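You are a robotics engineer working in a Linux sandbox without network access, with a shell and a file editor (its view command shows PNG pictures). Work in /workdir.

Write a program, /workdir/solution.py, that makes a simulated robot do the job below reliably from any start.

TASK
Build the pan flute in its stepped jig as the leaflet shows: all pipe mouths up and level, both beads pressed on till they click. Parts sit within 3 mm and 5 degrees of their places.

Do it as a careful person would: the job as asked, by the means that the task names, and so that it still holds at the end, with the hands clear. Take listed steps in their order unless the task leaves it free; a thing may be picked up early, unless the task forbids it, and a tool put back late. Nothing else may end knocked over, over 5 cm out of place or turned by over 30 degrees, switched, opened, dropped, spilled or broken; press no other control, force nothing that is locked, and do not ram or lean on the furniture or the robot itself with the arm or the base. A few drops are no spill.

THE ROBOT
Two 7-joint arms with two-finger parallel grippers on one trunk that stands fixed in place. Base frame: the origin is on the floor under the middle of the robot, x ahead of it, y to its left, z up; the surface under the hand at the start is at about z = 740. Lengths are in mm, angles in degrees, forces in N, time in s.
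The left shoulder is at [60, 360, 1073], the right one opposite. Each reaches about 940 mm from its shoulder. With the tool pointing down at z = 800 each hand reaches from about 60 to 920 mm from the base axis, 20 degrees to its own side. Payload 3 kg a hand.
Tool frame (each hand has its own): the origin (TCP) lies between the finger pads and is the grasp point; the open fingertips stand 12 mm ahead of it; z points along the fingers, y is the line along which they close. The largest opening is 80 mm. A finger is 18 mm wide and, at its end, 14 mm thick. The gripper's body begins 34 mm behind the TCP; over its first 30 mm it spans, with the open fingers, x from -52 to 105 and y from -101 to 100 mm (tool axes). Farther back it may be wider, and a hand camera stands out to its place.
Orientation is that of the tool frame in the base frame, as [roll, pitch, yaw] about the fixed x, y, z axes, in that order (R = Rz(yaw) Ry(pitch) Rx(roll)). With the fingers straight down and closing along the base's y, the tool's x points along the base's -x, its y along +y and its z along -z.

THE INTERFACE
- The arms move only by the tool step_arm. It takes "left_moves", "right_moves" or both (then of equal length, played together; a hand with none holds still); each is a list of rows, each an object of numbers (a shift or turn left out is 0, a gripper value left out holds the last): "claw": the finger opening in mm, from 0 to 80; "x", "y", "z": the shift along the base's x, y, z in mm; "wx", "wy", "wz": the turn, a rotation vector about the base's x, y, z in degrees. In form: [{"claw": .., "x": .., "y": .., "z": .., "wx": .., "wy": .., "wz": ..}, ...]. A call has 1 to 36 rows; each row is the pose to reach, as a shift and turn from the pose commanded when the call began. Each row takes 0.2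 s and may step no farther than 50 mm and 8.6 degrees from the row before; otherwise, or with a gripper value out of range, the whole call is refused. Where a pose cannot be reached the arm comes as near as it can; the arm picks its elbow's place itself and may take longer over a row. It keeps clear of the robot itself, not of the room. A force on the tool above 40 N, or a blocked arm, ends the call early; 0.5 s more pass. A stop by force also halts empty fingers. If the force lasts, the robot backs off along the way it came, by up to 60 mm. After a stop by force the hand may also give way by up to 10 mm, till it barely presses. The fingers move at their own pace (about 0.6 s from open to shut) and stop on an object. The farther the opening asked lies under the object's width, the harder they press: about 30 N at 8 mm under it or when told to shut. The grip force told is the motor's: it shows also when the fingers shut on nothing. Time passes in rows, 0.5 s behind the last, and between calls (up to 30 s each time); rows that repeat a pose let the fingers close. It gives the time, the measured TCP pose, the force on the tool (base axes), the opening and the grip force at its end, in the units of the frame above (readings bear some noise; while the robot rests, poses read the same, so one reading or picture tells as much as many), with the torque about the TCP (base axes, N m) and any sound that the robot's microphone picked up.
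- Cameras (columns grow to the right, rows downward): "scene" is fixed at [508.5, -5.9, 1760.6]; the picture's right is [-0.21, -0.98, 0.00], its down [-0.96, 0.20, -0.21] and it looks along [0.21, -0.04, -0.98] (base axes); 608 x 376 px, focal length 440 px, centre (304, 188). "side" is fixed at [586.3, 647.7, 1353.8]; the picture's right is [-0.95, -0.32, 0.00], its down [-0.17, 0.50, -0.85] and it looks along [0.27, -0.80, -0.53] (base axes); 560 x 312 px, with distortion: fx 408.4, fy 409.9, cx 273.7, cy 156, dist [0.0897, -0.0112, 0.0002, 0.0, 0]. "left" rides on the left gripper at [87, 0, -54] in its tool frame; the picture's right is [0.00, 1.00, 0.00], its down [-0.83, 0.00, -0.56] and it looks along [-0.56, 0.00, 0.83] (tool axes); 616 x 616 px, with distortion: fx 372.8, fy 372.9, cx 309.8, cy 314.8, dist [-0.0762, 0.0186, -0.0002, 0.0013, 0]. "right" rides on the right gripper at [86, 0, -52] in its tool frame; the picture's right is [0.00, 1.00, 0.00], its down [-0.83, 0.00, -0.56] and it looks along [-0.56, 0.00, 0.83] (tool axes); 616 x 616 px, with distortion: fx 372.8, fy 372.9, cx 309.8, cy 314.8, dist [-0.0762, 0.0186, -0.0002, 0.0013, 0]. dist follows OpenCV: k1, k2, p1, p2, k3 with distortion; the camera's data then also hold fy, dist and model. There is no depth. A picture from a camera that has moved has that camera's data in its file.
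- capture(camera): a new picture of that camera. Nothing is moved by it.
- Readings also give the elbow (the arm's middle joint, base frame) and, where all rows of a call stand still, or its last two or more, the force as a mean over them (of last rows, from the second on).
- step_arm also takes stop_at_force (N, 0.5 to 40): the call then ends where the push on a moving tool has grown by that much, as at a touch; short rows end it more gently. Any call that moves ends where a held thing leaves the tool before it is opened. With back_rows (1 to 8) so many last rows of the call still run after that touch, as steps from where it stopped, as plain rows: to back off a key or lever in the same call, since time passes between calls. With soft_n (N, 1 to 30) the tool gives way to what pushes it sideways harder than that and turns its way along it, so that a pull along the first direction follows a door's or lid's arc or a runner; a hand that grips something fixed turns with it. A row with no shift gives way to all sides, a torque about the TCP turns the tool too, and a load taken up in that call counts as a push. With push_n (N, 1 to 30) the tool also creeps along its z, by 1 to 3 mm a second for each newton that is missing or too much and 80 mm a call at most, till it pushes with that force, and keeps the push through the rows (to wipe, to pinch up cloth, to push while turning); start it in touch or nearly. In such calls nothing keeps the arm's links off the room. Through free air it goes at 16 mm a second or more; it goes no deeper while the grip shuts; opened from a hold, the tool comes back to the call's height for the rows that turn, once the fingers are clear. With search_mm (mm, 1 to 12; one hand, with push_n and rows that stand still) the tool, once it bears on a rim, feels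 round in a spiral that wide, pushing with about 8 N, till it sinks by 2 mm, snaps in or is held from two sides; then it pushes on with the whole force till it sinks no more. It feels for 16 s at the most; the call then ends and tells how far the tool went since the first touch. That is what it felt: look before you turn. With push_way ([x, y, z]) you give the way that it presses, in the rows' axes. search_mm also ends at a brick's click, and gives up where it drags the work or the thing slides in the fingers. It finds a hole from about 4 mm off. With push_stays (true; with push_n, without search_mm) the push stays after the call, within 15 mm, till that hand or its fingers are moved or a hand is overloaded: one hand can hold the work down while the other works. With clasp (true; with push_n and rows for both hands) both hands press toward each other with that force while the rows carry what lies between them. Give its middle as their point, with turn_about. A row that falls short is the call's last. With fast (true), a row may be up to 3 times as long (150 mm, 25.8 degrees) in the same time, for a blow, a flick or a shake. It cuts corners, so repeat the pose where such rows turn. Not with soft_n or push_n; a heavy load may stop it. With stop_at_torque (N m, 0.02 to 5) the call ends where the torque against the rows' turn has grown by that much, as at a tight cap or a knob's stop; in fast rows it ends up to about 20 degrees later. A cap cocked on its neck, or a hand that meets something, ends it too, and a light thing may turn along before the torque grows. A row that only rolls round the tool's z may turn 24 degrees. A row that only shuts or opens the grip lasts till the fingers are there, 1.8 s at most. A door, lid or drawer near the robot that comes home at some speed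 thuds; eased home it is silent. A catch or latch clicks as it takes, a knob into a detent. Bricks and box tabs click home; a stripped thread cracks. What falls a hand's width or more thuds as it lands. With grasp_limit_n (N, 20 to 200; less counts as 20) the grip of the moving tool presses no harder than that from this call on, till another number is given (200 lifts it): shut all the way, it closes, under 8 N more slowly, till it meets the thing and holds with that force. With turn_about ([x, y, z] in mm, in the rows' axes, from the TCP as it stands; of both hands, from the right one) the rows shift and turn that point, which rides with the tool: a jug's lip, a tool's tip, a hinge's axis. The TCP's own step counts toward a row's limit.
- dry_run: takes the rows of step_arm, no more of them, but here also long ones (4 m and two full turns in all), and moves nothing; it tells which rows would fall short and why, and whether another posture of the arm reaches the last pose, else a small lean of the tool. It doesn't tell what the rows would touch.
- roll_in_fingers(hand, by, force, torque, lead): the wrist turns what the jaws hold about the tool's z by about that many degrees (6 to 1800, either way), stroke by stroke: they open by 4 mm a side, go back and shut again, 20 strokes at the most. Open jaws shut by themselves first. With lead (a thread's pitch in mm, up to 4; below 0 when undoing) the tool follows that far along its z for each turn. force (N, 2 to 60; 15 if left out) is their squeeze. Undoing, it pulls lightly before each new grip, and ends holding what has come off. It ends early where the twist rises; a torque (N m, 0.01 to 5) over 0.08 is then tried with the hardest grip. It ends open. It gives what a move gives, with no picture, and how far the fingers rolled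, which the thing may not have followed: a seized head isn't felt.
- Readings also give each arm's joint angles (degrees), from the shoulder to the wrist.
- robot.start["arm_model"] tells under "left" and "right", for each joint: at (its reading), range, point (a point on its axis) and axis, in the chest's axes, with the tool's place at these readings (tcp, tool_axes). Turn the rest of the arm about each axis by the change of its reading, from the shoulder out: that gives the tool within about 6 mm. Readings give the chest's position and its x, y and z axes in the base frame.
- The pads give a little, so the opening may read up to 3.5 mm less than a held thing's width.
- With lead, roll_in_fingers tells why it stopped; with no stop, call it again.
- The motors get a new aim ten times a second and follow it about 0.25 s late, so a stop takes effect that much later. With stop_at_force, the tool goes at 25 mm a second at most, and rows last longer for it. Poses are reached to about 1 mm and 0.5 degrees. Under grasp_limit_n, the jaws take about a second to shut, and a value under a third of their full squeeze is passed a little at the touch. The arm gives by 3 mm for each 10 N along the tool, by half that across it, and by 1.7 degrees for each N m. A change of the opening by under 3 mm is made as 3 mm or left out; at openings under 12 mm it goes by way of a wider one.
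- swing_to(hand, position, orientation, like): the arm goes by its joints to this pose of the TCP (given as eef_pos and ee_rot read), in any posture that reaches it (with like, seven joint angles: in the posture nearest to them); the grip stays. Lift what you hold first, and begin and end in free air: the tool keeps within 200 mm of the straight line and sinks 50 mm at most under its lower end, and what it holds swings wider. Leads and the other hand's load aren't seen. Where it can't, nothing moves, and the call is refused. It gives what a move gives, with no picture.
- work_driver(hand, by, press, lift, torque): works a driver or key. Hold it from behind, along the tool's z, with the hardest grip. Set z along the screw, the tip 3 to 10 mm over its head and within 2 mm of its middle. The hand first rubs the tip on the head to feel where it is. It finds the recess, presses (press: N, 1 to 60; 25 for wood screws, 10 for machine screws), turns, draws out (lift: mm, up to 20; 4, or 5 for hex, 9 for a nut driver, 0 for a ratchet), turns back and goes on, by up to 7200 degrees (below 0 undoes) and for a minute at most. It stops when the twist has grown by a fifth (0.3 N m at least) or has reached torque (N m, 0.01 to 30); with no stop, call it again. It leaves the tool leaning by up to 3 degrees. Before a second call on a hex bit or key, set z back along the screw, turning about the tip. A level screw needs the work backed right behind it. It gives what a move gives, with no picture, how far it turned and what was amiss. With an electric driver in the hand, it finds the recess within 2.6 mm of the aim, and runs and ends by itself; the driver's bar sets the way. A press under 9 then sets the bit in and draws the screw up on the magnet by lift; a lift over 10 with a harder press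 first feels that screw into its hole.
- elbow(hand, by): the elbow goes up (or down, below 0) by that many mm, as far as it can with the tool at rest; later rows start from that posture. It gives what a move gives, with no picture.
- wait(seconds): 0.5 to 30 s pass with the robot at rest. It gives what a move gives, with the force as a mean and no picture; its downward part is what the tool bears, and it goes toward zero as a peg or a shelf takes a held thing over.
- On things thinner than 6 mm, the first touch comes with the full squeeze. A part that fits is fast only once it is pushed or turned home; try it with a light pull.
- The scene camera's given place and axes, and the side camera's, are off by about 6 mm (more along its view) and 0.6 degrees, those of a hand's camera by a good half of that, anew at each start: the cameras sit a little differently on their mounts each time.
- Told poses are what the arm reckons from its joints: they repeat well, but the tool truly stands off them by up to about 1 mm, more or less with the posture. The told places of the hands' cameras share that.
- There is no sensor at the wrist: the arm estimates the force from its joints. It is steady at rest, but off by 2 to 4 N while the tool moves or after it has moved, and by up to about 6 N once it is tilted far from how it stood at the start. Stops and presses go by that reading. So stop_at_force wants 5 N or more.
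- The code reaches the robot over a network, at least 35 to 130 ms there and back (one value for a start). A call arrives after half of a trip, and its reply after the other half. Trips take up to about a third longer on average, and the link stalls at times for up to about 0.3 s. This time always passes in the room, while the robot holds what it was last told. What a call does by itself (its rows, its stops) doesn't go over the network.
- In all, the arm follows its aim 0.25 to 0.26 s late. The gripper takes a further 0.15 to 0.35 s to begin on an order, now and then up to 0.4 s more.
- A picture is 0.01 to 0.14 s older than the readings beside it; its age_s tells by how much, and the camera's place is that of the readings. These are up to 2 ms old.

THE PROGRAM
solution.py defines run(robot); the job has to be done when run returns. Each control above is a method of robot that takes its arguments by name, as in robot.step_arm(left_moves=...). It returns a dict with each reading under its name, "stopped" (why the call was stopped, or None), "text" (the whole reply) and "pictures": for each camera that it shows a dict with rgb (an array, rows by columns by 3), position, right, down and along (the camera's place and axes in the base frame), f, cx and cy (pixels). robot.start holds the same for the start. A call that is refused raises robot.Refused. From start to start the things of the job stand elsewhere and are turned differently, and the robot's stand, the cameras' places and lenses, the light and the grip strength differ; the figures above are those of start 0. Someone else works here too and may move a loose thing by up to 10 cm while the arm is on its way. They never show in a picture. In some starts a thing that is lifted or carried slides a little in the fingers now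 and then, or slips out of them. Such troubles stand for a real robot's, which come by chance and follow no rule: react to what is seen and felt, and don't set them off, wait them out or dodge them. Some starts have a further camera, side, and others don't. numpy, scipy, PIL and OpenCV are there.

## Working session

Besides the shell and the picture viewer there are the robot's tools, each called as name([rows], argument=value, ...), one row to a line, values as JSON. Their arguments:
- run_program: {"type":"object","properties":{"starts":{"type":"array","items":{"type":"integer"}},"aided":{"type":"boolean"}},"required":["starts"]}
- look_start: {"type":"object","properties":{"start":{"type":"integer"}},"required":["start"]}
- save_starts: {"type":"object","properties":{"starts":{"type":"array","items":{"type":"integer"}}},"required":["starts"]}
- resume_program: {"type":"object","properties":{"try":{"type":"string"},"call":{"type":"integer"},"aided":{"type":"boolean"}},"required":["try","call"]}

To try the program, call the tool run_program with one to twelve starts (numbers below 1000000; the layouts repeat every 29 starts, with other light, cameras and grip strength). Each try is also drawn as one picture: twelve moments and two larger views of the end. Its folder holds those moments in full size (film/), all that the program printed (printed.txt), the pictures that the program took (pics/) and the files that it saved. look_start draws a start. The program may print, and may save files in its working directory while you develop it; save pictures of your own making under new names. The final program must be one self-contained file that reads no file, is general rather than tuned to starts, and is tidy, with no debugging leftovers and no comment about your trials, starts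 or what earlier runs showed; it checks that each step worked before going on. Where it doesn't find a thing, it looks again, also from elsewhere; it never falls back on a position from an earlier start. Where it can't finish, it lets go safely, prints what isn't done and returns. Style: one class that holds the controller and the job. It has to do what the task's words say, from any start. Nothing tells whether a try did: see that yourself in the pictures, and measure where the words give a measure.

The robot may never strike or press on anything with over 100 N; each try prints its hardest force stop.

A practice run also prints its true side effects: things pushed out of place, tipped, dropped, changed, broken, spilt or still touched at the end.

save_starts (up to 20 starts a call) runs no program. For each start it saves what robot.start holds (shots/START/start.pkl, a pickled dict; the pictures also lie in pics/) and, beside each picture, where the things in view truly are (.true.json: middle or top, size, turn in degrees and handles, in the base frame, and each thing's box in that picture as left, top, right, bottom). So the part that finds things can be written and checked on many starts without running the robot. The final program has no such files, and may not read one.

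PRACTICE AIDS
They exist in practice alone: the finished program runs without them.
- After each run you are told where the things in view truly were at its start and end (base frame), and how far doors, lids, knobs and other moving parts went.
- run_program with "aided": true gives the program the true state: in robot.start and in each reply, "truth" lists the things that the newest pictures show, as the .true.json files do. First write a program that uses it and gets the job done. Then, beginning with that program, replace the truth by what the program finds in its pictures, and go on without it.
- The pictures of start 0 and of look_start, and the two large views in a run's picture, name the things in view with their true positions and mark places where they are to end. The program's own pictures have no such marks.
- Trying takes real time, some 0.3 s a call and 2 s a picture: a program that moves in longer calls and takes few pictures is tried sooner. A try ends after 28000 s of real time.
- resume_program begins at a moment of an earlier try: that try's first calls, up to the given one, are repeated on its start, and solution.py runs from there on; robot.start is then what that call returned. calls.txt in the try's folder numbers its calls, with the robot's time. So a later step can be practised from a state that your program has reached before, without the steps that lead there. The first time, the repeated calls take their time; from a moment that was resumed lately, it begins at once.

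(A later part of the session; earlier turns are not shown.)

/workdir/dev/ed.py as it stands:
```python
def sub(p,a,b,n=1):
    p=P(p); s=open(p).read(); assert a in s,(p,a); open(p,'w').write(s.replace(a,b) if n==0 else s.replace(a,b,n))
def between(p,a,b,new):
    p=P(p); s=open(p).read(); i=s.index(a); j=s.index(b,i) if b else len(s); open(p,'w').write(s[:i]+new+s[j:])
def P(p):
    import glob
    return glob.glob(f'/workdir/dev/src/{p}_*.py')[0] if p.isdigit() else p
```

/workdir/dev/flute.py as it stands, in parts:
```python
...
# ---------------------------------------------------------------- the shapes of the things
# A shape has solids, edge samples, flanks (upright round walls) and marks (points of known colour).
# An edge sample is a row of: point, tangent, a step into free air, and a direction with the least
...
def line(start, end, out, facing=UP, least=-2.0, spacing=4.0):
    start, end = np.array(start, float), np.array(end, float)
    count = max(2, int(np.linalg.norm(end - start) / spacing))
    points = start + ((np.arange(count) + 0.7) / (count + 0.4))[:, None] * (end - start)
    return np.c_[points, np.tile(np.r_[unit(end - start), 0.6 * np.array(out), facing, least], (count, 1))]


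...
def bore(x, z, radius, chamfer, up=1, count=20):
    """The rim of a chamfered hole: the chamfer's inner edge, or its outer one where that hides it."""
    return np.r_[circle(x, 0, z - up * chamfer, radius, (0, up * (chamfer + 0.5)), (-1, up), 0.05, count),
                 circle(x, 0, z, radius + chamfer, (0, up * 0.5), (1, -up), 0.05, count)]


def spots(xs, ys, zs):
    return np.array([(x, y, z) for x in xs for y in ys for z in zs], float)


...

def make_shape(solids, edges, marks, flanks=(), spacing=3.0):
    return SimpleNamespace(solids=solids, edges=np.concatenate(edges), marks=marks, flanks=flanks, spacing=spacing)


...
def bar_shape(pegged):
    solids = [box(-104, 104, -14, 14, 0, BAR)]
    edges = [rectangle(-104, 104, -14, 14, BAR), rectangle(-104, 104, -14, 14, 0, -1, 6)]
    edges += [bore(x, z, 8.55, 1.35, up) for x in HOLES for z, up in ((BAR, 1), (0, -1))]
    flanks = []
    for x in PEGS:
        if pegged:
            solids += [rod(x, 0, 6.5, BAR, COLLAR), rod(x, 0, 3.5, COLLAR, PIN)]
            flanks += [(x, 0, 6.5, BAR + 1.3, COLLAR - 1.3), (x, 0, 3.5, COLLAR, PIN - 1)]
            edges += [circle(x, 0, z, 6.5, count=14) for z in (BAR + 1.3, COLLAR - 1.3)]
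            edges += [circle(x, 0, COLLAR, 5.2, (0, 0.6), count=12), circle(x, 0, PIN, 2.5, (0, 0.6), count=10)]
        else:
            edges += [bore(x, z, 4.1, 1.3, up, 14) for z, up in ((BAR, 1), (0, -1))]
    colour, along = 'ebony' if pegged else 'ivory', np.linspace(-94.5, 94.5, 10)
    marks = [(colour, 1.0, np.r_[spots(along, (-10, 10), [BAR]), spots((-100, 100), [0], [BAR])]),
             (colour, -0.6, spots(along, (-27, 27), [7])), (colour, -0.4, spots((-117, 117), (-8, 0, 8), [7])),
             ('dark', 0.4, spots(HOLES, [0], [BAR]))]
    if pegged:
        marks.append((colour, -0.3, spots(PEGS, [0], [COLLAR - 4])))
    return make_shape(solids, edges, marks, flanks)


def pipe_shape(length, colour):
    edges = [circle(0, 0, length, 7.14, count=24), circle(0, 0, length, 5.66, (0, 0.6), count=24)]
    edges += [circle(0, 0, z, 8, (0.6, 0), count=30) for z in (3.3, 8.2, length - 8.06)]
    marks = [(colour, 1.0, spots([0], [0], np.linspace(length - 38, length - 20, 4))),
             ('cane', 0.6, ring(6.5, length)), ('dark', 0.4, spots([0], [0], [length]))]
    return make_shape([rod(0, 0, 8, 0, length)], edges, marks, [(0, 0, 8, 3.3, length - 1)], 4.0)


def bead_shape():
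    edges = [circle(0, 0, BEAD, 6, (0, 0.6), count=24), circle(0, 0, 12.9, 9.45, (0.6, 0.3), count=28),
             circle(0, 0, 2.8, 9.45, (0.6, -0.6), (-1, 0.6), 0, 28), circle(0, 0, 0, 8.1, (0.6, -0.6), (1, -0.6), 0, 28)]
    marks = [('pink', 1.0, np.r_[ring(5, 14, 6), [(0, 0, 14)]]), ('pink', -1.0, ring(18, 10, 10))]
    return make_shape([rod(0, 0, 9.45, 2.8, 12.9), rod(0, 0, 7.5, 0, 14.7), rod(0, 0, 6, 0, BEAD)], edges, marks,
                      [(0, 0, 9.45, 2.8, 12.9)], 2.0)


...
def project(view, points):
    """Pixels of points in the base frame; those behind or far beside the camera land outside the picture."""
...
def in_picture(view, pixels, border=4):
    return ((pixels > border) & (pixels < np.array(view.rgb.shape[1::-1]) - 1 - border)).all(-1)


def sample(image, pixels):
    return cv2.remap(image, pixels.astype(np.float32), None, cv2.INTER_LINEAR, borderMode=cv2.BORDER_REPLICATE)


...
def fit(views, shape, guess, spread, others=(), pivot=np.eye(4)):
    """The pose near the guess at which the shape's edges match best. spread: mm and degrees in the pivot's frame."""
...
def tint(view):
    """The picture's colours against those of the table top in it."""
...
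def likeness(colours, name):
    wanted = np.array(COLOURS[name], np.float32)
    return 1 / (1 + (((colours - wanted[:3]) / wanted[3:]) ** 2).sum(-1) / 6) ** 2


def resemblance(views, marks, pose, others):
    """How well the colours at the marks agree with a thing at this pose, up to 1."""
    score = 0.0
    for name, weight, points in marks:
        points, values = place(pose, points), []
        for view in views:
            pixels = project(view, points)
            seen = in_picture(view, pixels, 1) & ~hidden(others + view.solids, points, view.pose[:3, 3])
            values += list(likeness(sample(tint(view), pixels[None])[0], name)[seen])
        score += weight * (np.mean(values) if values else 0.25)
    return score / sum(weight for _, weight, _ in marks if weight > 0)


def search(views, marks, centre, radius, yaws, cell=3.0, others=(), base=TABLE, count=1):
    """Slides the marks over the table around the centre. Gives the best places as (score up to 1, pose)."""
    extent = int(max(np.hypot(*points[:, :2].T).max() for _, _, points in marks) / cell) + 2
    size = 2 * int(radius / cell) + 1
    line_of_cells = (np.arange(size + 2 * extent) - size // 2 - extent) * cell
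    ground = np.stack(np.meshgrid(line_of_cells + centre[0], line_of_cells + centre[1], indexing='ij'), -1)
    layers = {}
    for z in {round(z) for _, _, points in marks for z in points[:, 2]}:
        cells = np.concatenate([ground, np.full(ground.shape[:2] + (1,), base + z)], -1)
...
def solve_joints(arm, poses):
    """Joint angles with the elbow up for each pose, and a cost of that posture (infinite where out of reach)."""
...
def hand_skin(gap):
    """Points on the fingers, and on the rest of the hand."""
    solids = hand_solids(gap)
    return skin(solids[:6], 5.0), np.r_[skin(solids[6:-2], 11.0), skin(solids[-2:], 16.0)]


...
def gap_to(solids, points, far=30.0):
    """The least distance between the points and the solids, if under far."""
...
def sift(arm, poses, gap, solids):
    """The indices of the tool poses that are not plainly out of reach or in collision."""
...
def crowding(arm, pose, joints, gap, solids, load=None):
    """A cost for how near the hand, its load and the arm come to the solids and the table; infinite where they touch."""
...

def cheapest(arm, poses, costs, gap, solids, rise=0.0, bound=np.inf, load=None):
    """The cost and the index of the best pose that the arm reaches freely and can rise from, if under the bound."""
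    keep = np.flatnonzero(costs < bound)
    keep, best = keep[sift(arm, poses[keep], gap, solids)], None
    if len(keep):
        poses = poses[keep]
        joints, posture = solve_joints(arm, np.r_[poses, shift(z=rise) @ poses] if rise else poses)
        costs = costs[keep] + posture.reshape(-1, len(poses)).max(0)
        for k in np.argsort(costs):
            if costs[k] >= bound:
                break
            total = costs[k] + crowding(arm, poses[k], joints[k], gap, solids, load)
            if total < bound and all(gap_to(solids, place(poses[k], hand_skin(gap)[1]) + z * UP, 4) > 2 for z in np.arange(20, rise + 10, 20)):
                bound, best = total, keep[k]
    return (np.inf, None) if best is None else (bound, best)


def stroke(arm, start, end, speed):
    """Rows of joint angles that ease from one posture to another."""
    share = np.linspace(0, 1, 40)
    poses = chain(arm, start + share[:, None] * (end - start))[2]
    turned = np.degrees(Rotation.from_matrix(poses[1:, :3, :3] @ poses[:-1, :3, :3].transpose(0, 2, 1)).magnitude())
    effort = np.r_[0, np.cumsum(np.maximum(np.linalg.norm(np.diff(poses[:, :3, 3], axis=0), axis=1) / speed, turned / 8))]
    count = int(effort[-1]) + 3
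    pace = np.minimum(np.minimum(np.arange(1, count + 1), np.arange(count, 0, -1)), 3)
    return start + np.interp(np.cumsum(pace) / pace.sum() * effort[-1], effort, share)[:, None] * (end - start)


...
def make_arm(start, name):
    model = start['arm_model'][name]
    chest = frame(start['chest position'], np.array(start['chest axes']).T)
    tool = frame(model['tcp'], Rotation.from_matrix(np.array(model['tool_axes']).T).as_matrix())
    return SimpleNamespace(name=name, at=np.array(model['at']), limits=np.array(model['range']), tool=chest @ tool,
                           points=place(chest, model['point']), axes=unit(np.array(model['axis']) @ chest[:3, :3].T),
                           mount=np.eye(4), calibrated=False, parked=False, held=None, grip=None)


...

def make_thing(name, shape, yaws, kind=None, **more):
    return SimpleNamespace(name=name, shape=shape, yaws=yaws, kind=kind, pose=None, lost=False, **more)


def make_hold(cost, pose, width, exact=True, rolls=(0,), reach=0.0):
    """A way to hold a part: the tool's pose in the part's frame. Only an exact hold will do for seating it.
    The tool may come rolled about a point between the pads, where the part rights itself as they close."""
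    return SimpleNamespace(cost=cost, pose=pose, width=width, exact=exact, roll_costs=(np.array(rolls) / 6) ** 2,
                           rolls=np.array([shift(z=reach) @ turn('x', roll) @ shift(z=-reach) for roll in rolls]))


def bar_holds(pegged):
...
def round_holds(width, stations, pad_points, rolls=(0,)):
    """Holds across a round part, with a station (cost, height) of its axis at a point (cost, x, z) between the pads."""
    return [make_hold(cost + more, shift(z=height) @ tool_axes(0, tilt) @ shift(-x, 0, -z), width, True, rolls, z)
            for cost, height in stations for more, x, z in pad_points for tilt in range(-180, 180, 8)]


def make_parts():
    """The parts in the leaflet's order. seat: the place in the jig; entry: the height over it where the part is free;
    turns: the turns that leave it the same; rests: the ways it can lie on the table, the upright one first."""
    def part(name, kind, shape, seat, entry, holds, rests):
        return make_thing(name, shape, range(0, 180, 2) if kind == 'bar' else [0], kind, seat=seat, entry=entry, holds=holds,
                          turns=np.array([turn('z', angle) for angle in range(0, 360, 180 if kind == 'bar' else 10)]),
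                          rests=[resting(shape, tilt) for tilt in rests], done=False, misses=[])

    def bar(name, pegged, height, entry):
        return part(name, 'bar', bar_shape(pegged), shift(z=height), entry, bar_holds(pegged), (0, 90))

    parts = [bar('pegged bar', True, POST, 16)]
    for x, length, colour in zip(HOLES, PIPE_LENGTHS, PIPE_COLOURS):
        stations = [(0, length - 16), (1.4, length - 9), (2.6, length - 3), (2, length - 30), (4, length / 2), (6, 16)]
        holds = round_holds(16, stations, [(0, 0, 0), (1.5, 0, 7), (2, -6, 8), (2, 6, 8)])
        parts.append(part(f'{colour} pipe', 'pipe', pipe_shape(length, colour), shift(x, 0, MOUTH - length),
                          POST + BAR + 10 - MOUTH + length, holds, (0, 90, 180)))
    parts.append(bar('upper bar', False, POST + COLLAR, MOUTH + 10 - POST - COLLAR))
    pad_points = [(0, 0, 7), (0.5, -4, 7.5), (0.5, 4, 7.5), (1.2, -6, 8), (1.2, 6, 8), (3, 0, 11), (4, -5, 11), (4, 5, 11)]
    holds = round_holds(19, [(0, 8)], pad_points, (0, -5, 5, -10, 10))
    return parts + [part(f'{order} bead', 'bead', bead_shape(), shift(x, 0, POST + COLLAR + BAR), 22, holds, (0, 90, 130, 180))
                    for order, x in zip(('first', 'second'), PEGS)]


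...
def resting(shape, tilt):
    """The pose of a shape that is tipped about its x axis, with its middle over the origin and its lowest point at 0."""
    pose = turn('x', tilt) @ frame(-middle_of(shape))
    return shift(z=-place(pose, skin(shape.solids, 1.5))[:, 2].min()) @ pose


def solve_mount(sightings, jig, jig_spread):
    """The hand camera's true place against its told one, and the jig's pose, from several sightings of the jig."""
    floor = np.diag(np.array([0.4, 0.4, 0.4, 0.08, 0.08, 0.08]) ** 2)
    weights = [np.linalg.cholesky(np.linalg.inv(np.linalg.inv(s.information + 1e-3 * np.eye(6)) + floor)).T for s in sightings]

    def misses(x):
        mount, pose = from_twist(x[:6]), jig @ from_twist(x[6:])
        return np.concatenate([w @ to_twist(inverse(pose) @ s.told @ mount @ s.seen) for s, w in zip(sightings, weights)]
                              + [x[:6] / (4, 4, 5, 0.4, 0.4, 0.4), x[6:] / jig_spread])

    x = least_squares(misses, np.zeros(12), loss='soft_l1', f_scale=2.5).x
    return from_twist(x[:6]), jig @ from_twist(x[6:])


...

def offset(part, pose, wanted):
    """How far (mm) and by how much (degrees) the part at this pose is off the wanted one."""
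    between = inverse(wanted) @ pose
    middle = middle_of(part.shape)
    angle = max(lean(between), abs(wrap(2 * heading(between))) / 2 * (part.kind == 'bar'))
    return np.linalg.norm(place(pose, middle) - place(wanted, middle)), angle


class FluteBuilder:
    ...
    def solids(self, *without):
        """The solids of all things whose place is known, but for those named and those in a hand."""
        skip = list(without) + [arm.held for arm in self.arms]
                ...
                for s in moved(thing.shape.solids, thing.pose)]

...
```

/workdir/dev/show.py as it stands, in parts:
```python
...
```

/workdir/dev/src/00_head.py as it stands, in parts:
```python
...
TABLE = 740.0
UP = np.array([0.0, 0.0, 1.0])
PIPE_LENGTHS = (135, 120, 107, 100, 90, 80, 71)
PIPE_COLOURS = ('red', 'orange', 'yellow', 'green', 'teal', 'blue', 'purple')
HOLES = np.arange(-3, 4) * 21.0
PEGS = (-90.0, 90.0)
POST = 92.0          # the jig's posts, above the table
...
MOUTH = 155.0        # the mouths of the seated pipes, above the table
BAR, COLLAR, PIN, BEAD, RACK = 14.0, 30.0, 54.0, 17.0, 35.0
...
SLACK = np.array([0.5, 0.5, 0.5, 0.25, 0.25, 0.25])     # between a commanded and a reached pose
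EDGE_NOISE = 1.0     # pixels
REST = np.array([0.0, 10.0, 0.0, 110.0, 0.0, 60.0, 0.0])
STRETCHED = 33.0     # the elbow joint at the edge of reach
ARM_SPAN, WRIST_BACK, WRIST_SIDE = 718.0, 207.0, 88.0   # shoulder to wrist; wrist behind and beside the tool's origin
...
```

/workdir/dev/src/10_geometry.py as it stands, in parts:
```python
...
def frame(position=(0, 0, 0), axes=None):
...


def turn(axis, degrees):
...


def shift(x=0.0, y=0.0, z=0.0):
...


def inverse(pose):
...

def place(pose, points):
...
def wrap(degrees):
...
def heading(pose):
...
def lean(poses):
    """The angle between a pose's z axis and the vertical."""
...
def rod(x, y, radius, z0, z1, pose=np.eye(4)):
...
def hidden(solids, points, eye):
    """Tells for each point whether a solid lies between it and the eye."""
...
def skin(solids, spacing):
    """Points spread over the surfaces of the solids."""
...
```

```bash
cd /workdir; python - <<'E'
import sys;sys.path.insert(0,'dev')
from ed import *
# shapes: marks for lying things
sub('20',"""def make_shape(solids, edges, marks, flanks=(), spacing=3.0):
    return SimpleNamespace(solids=solids, edges=np.concatenate(edges), marks=marks, flanks=flanks, spacing=spacing)
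""","""def make_shape(solids, edges, marks, flanks=(), spacing=3.0, side_marks=()):
    return SimpleNamespace(solids=solids, edges=np.concatenate(edges), marks=marks, flanks=flanks, spacing=spacing,
                           side_marks=side_marks, middle=solids[0].pose[:3, 3])
""")
sub('20',"""flanks (upright round walls) and marks (points of known colour).""","""flanks (round walls along z) and marks (points of known colour; side marks
# are those that hold when it lies on its side).""")
sub('20',"""    edges += [bore(x, z, 8.55, 1.35, up) for x in HOLES""","""    edges += [line((s * 104, t * 14, 0), (s * 104, t * 14, BAR), (s, t, 0)) for s in (-1, 1) for t in (-1, 1)]
    edges += [bore(x, z, 8.55, 1.35, up) for x in HOLES""")
sub('20',"""    return make_shape(solids, edges, marks, flanks)


def pipe""","""    side_marks = [(colour, 1.0, spots(along, (4, 12), [7])), (colour, -0.6, spots(along, [0], (-24, 38))),
                  (colour, -0.4, spots((-117, 117), (-8, 8), [7]))]
    return make_shape(solids, edges, marks, flanks, side_marks=side_marks)


def pipe""")
sub('20',"""    return make_shape([rod(0, 0, 8, 0, length)], edges, marks, [(0, 0, 8, 3.3, length - 1)], 4.0)""",
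"""    along = np.linspace(14, length - 14, 7)
    side_marks = [(colour, 1.0, spots((-3, 3), [0], along)), (colour, -0.5, spots((-18, 18), [0], along)),
                  (colour, -0.3, spots([0], [0], (-8, length + 8)))]
    return make_shape([rod(0, 0, 8, 0, length)], edges, marks, [(0, 0, 8, 3.3, length - 1)], 4.0, side_marks)""")
between('40','def search(','','''def colour_map(views, name, points, others):
    """The mean likeness to the colour at a grid of points, over the views that show them."""
    total, count = 0.0, 0
    for view in views:
        pixels = project(view, points)
        seen = in_picture(view, pixels, 1)
        seen[seen] = ~hidden(others + view.solids, points[seen], view.pose[:3, 3])
        total, count = total + seen * likeness(sample(tint(view), pixels), name), count + seen
    return np.where(count > 0, total / np.maximum(count, 1), UNSEEN).astype(np.float32)


def table_grid(centre, cells, cell):
    steps = np.arange(-cells, cells + 1) * cell
    return np.stack(np.meshgrid(steps + centre[0], steps + centre[1], [TABLE], indexing='ij'), -1)[:, :, 0]


def search(views, rests, centre, radius, cell, others, count):
    """Slides each rest's marks over the table around the centre. Gives the best as (score, rest, place on the table)."""
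    extent = int(max(np.hypot(*points[:, :2].T).max() for rest in rests for _, _, points in rest.marks) / cell) + 2
    ground = table_grid(centre, int(radius / cell) + extent, cell)
    inner = ground[extent:-extent, extent:-extent]
    layer = lru_cache(maxsize=None)(lambda name, z: colour_map(views, name, ground + z * UP, others))
    size, places = len(inner), []
    for rest in rests:
        best, best_yaw = np.full((size, size), -9.0, np.float32), np.zeros((size, size))
        for yaw in rest.yaws:
            score = np.zeros((size, size), np.float32)
            for name, weight, points in rest.marks:
                for (i, j), z in zip(np.rint(place(turn('z', yaw), points)[:, :2] / cell).astype(int) + extent, points[:, 2]):
                    score += np.float32(weight / len(points)) * layer(name, round(z))[i:i + size, j:j + size]
            best_yaw[score > best] = yaw
            best = np.maximum(best, score)
        best /= sum(weight for _, weight, _ in rest.marks if weight > 0)
        for _ in range(count):
            at = np.unravel_index(best.argmax(), best.shape)
            places.append((float(best[at]), rest, frame(inner[at]) @ turn('z', best_yaw[at])))
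            best[np.linalg.norm(inner - inner[at], axis=-1) < max(16, 0.5 * extent * cell)] = -9
    return sorted(places, key=lambda found: -found[0])[:count]


''')
sub('40',"if values else 0.25","if values else UNSEEN")
sub('00',"EDGE_NOISE = 1.0     # pixels\n","EDGE_NOISE = 1.0     # pixels\nUNSEEN = 0.25        # the likeness to any colour of a point that no picture shows\n")
between('50','def cheapest','def stroke','''def cheapest(arm, poses, costs, gap, solids, ways=(), bound=np.inf, load=None):
    """The cost and the index of the best pose that the arm reaches freely and can leave along each of the ways,
    if that cost is under the bound."""
    keep = np.flatnonzero(costs < bound)
    keep, best = keep[sift(arm, poses[keep], gap, solids)], None
    if len(keep):
        poses = poses[keep]
        joints, posture = solve_joints(arm, np.concatenate([poses] + [frame(way) @ poses for way in ways]))
        costs = costs[keep] + posture.reshape(-1, len(poses)).max(0)
        points = np.concatenate(hand_skin(gap) + (() if load is None else (load,)))
        steps = [step for way in ways for step in np.linspace(way, 0, int(np.linalg.norm(way) / 20) + 1, endpoint=False)]
        for k in np.argsort(costs):
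            if costs[k] >= bound:
                break
            total = costs[k] + crowding(arm, poses[k], joints[k], gap, solids, load)
            if total < bound and all(gap_to(solids, place(poses[k], points) + step, 4) > 1.8 for step in steps):
                bound, best = total, keep[k]
    return (np.inf, None) if best is None else (bound, best)


''')
sub('50',"held=None, grip=None)","held=None, grip=None, anchor=None, width=0)")
between('60','def make_thing','def make_hold','''def resting(shape, roll=0.0, pitch=0.0, base=0.0):
    """The pose of a shape tipped about x and y, with its middle over the origin and its lowest point at the base."""
    pose = turn('y', pitch) @ turn('x', roll) @ frame(-shape.middle)
    return shift(z=base - place(pose, skin(shape.solids, 3.0))[:, 2].min()) @ pose


def make_rest(pose, marks, yaws):
    """A way that a thing may lie, with its marks above the table and the headings at which to search for it."""
    marks = [(name, weight, place(pose, points)) for name, weight, points in marks]
    if lean(pose) > 1:
        for _, _, points in marks:
            points[:, 2] = np.maximum(4 * np.round(points[:, 2] / 4), 0)
    return SimpleNamespace(pose=pose, marks=marks, yaws=yaws)


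def make_thing(name, shape, rests, kind=None, alike=(), **more):
    """rests: the usual one first; alike: poses, in the thing's own frame, that its colours cannot tell from its own."""
    return SimpleNamespace(name=name, shape=shape, rests=rests, kind=kind, alike=list(alike), pose=None, lost=True, **more)


def make_fixture(name, shape, yaws):
    return make_thing(name, shape, [make_rest(np.eye(4), shape.marks, yaws)])


''')
between('60','def make_parts','def solve_mount','''def make_part(name, kind, shape, rests, alike, seat, entry, holds, stands):
    """seat: its place in the jig; entry: the height over that where it is free; stands: the ways to set it down."""
    turns = np.array([turn('z', angle) for angle in range(0, 360, 180 if kind == 'bar' else 10)])
    return make_thing(name, shape, rests, kind, alike, seat=seat, entry=entry, holds=holds, turns=turns,
                      stands=[resting(shape, roll) for roll in stands], misses=[], clicked=False, done=False)


def end_for_end(shape):
    return frame(shape.middle) @ turn('y', 180) @ frame(-shape.middle)


def make_bar(name, pegged, height, entry):
    shape, half, whole = bar_shape(pegged), range(0, 180, 2), range(0, 360, 3)
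    rests = [make_rest(shift(z=base), shape.marks, half) for base in (0, height)]
    rests += [make_rest(resting(shape, roll, pitch), shape.side_marks if roll > 45 else shape.marks, whole)
              for roll, pitch in [(90, 0), (25, 0), (65, 0)] + [(roll, pitch) for roll in (0, 90) for pitch in (9, 18, 28)]]
    return make_part(name, 'bar', shape, rests, [end_for_end(shape)] * pegged, shift(z=height), entry, bar_holds(pegged), (0, 90))


def make_pipe(x, length, colour):
    shape, foot = pipe_shape(length, colour), MOUTH - length
    rests = [make_rest(shift(z=base), shape.marks, [0]) for base in (5, 0, foot)]
    rests += [make_rest(resting(shape, roll, 0, base), shape.side_marks, range(0, 180 if roll == 90 else 360, 4))
              for roll, base in [(90, base) for base in (0, RACK, POST + BAR)] + [(roll, 0) for roll in (82, 74, 66, 57, 48, 38, 26)]]
    stations = [(0, length - 16), (1.4, length - 9), (2.6, length - 3), (2, length - 30), (4, length / 2), (6, 16)]
    holds = round_holds(16, stations, [(0, 0, 0), (1.5, 0, 7), (2, -6, 8), (2, 6, 8)])
    return make_part(f'{colour} pipe', 'pipe', shape, rests, [end_for_end(shape)], shift(x, 0, foot), POST + BAR + 10 - foot,
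                     holds, (0, 90))


def make_bead(name, x):
    shape, top = bead_shape(), POST + COLLAR + BAR
    rests = [make_rest(shift(z=base), shape.marks, [0]) for base in (0, 12, RACK, POST + BAR, top + 2)]
    alike = [resting(shape, 180)] + [turn('z', yaw) @ resting(shape, roll) for roll in (90, 130) for yaw in range(0, 360, 24)]
    pad_points = [(0, 0, 7), (0.5, -4, 7.5), (0.5, 4, 7.5), (1.2, -6, 8), (1.2, 6, 8), (3, 0, 11), (4, -5, 11), (4, 5, 11)]
    holds = round_holds(19, [(0, 8)], pad_points, (0, -5, 5, -10, 10))
    return make_part(name, 'bead', shape, rests, alike, shift(x, 0, top), 22, holds, (0, 102))


def make_parts():
    """The parts in the leaflet's order."""
    return [make_bar('pegged bar', True, POST, 16), *map(make_pipe, HOLES, PIPE_LENGTHS, PIPE_COLOURS),
            make_bar('upper bar', False, POST + COLLAR, MOUTH + 10 - POST - COLLAR),
            *map(make_bead, ('first bead', 'second bead'), PEGS)]


def middle(thing, pose=None):
    return place(thing.pose if pose is None else pose, thing.shape.middle)


def refit(views, thing, guess, spread, others):
    """Fits a resting thing. spread: mm along the table and upward, and degrees of tipping."""
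    along, upward, tipping = spread
    swing = np.degrees(along / max(thing.shape.solids[0].half))
    return fit(views, thing.shape, guess, (along, along, upward, tipping, tipping, swing), others,
               inverse(guess) @ frame(middle(thing, guess)))


''')
sub('60',"range(-180, 180, 8)","range(-176, 177, 8)")
between('60','def offset','','''def offset(part, pose, wanted):
    """How far (mm) and by how much (degrees) the part at this pose is off the wanted one."""
    between = inverse(wanted) @ pose
    angle = max(lean(between), abs(wrap(2 * heading(between))) / 2 * (part.kind == 'bar'))
    return np.linalg.norm(middle(part, pose) - middle(part, wanted)), angle


''')
E
cat dev/t_spot.py | head -30; grep -h "pushed" runs/012*/printed.txt runs/013*/printed.txt | sed 's/.*\(fir.*\)/\1/'
```

```text
from lv import *
import time
from show import draw; from mont import mont
ims=[]
for run in sorted(glob.glob('runs/008_*')):
    s=int(run.split('start')[1]); D,V=load(run[5:]); T,leaf=true(s); off=D['jig']@inverse(T['jig']); TH=things(); TH[0].pose=D['jig']; out=[]; t0=time.time()
    LF=leaflet_shape(); c=search(V,LF.marks,D['jig'][:3,3],750,range(0,360,4),8.0,moved(TH[0].shape.solids,D['jig']),count=4)
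    for sc,g in c:
        r=fit(V,LF,g,(10,10,1,.5,.5,3),moved(TH[0].shape.solids,D['jig'])); print('   leaf',round(sc,2),g[:2,3].round(),heading(g).round(),r.pose[:2,3].round(),heading(r.pose).round(),round(r.support,2),r.count)
    out.append(f'leaf {time.time()-t0:.1f}s')
    for t in TH[1:]:
        t0=time.time(); oth=[x for u in TH if u is not t and u.pose is not None for x in moved(u.shape.solids,u.pose)]
        pipe='pipe' in t.name
        c=search(V,t.shape.marks,TH[1].pose[:3,3] if pipe else D['jig'][:3,3],100 if pipe else 420,t.yaws,2.0 if pipe else 4.0,oth,TABLE+t.base,3)
        R=[(sc,fit(V,t.shape,g,(3,3,.3,.1,.1,2),oth)) for sc,g in c]
        t.pose=R[0][1].pose
        e=min(np.linalg.norm((off@T[n])[:2,3]-t.pose[:2,3]) for n in T if n.split()[-1]=='bead'==t.name.split()[-1] or n==t.name)
        out.append(f"{t.name[:3]} {e:.1f} "+'|'.join(f'{sc*100:.0f},{r.support*100:.0f}' for sc,r in R[:2])+f' {time.time()-t0:.1f}s')
    print(s,'; '.join(out),flush=True)
first bead [ 0.3 -0.   1.5] pushed [ 0.8  0.7 -3.6] off [ 2.3  2.7 -3.5 -0.3 -0.4 -0.1]
second bead [0.5 0.1 1.5] pushed [ 0.8  0.6 -3.3] off [ 3.2  1.9 -2.6  0.2 -0.9  0. ]
fir [0.5 0.3 0.3] pushed [ 1.1  0.9 -3.5] snap sec [ 1.3 -1.2  6.3] pushed [ 1.4  1.1 -4.4] snap real 583
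fir [0.5 0.6 1.6] pushed [ 1.8  1.3 -2.8] None sec [ 0.3 -0.3  1.4] pushed [ 1.3 -1.2 -1.5] None real 589
```

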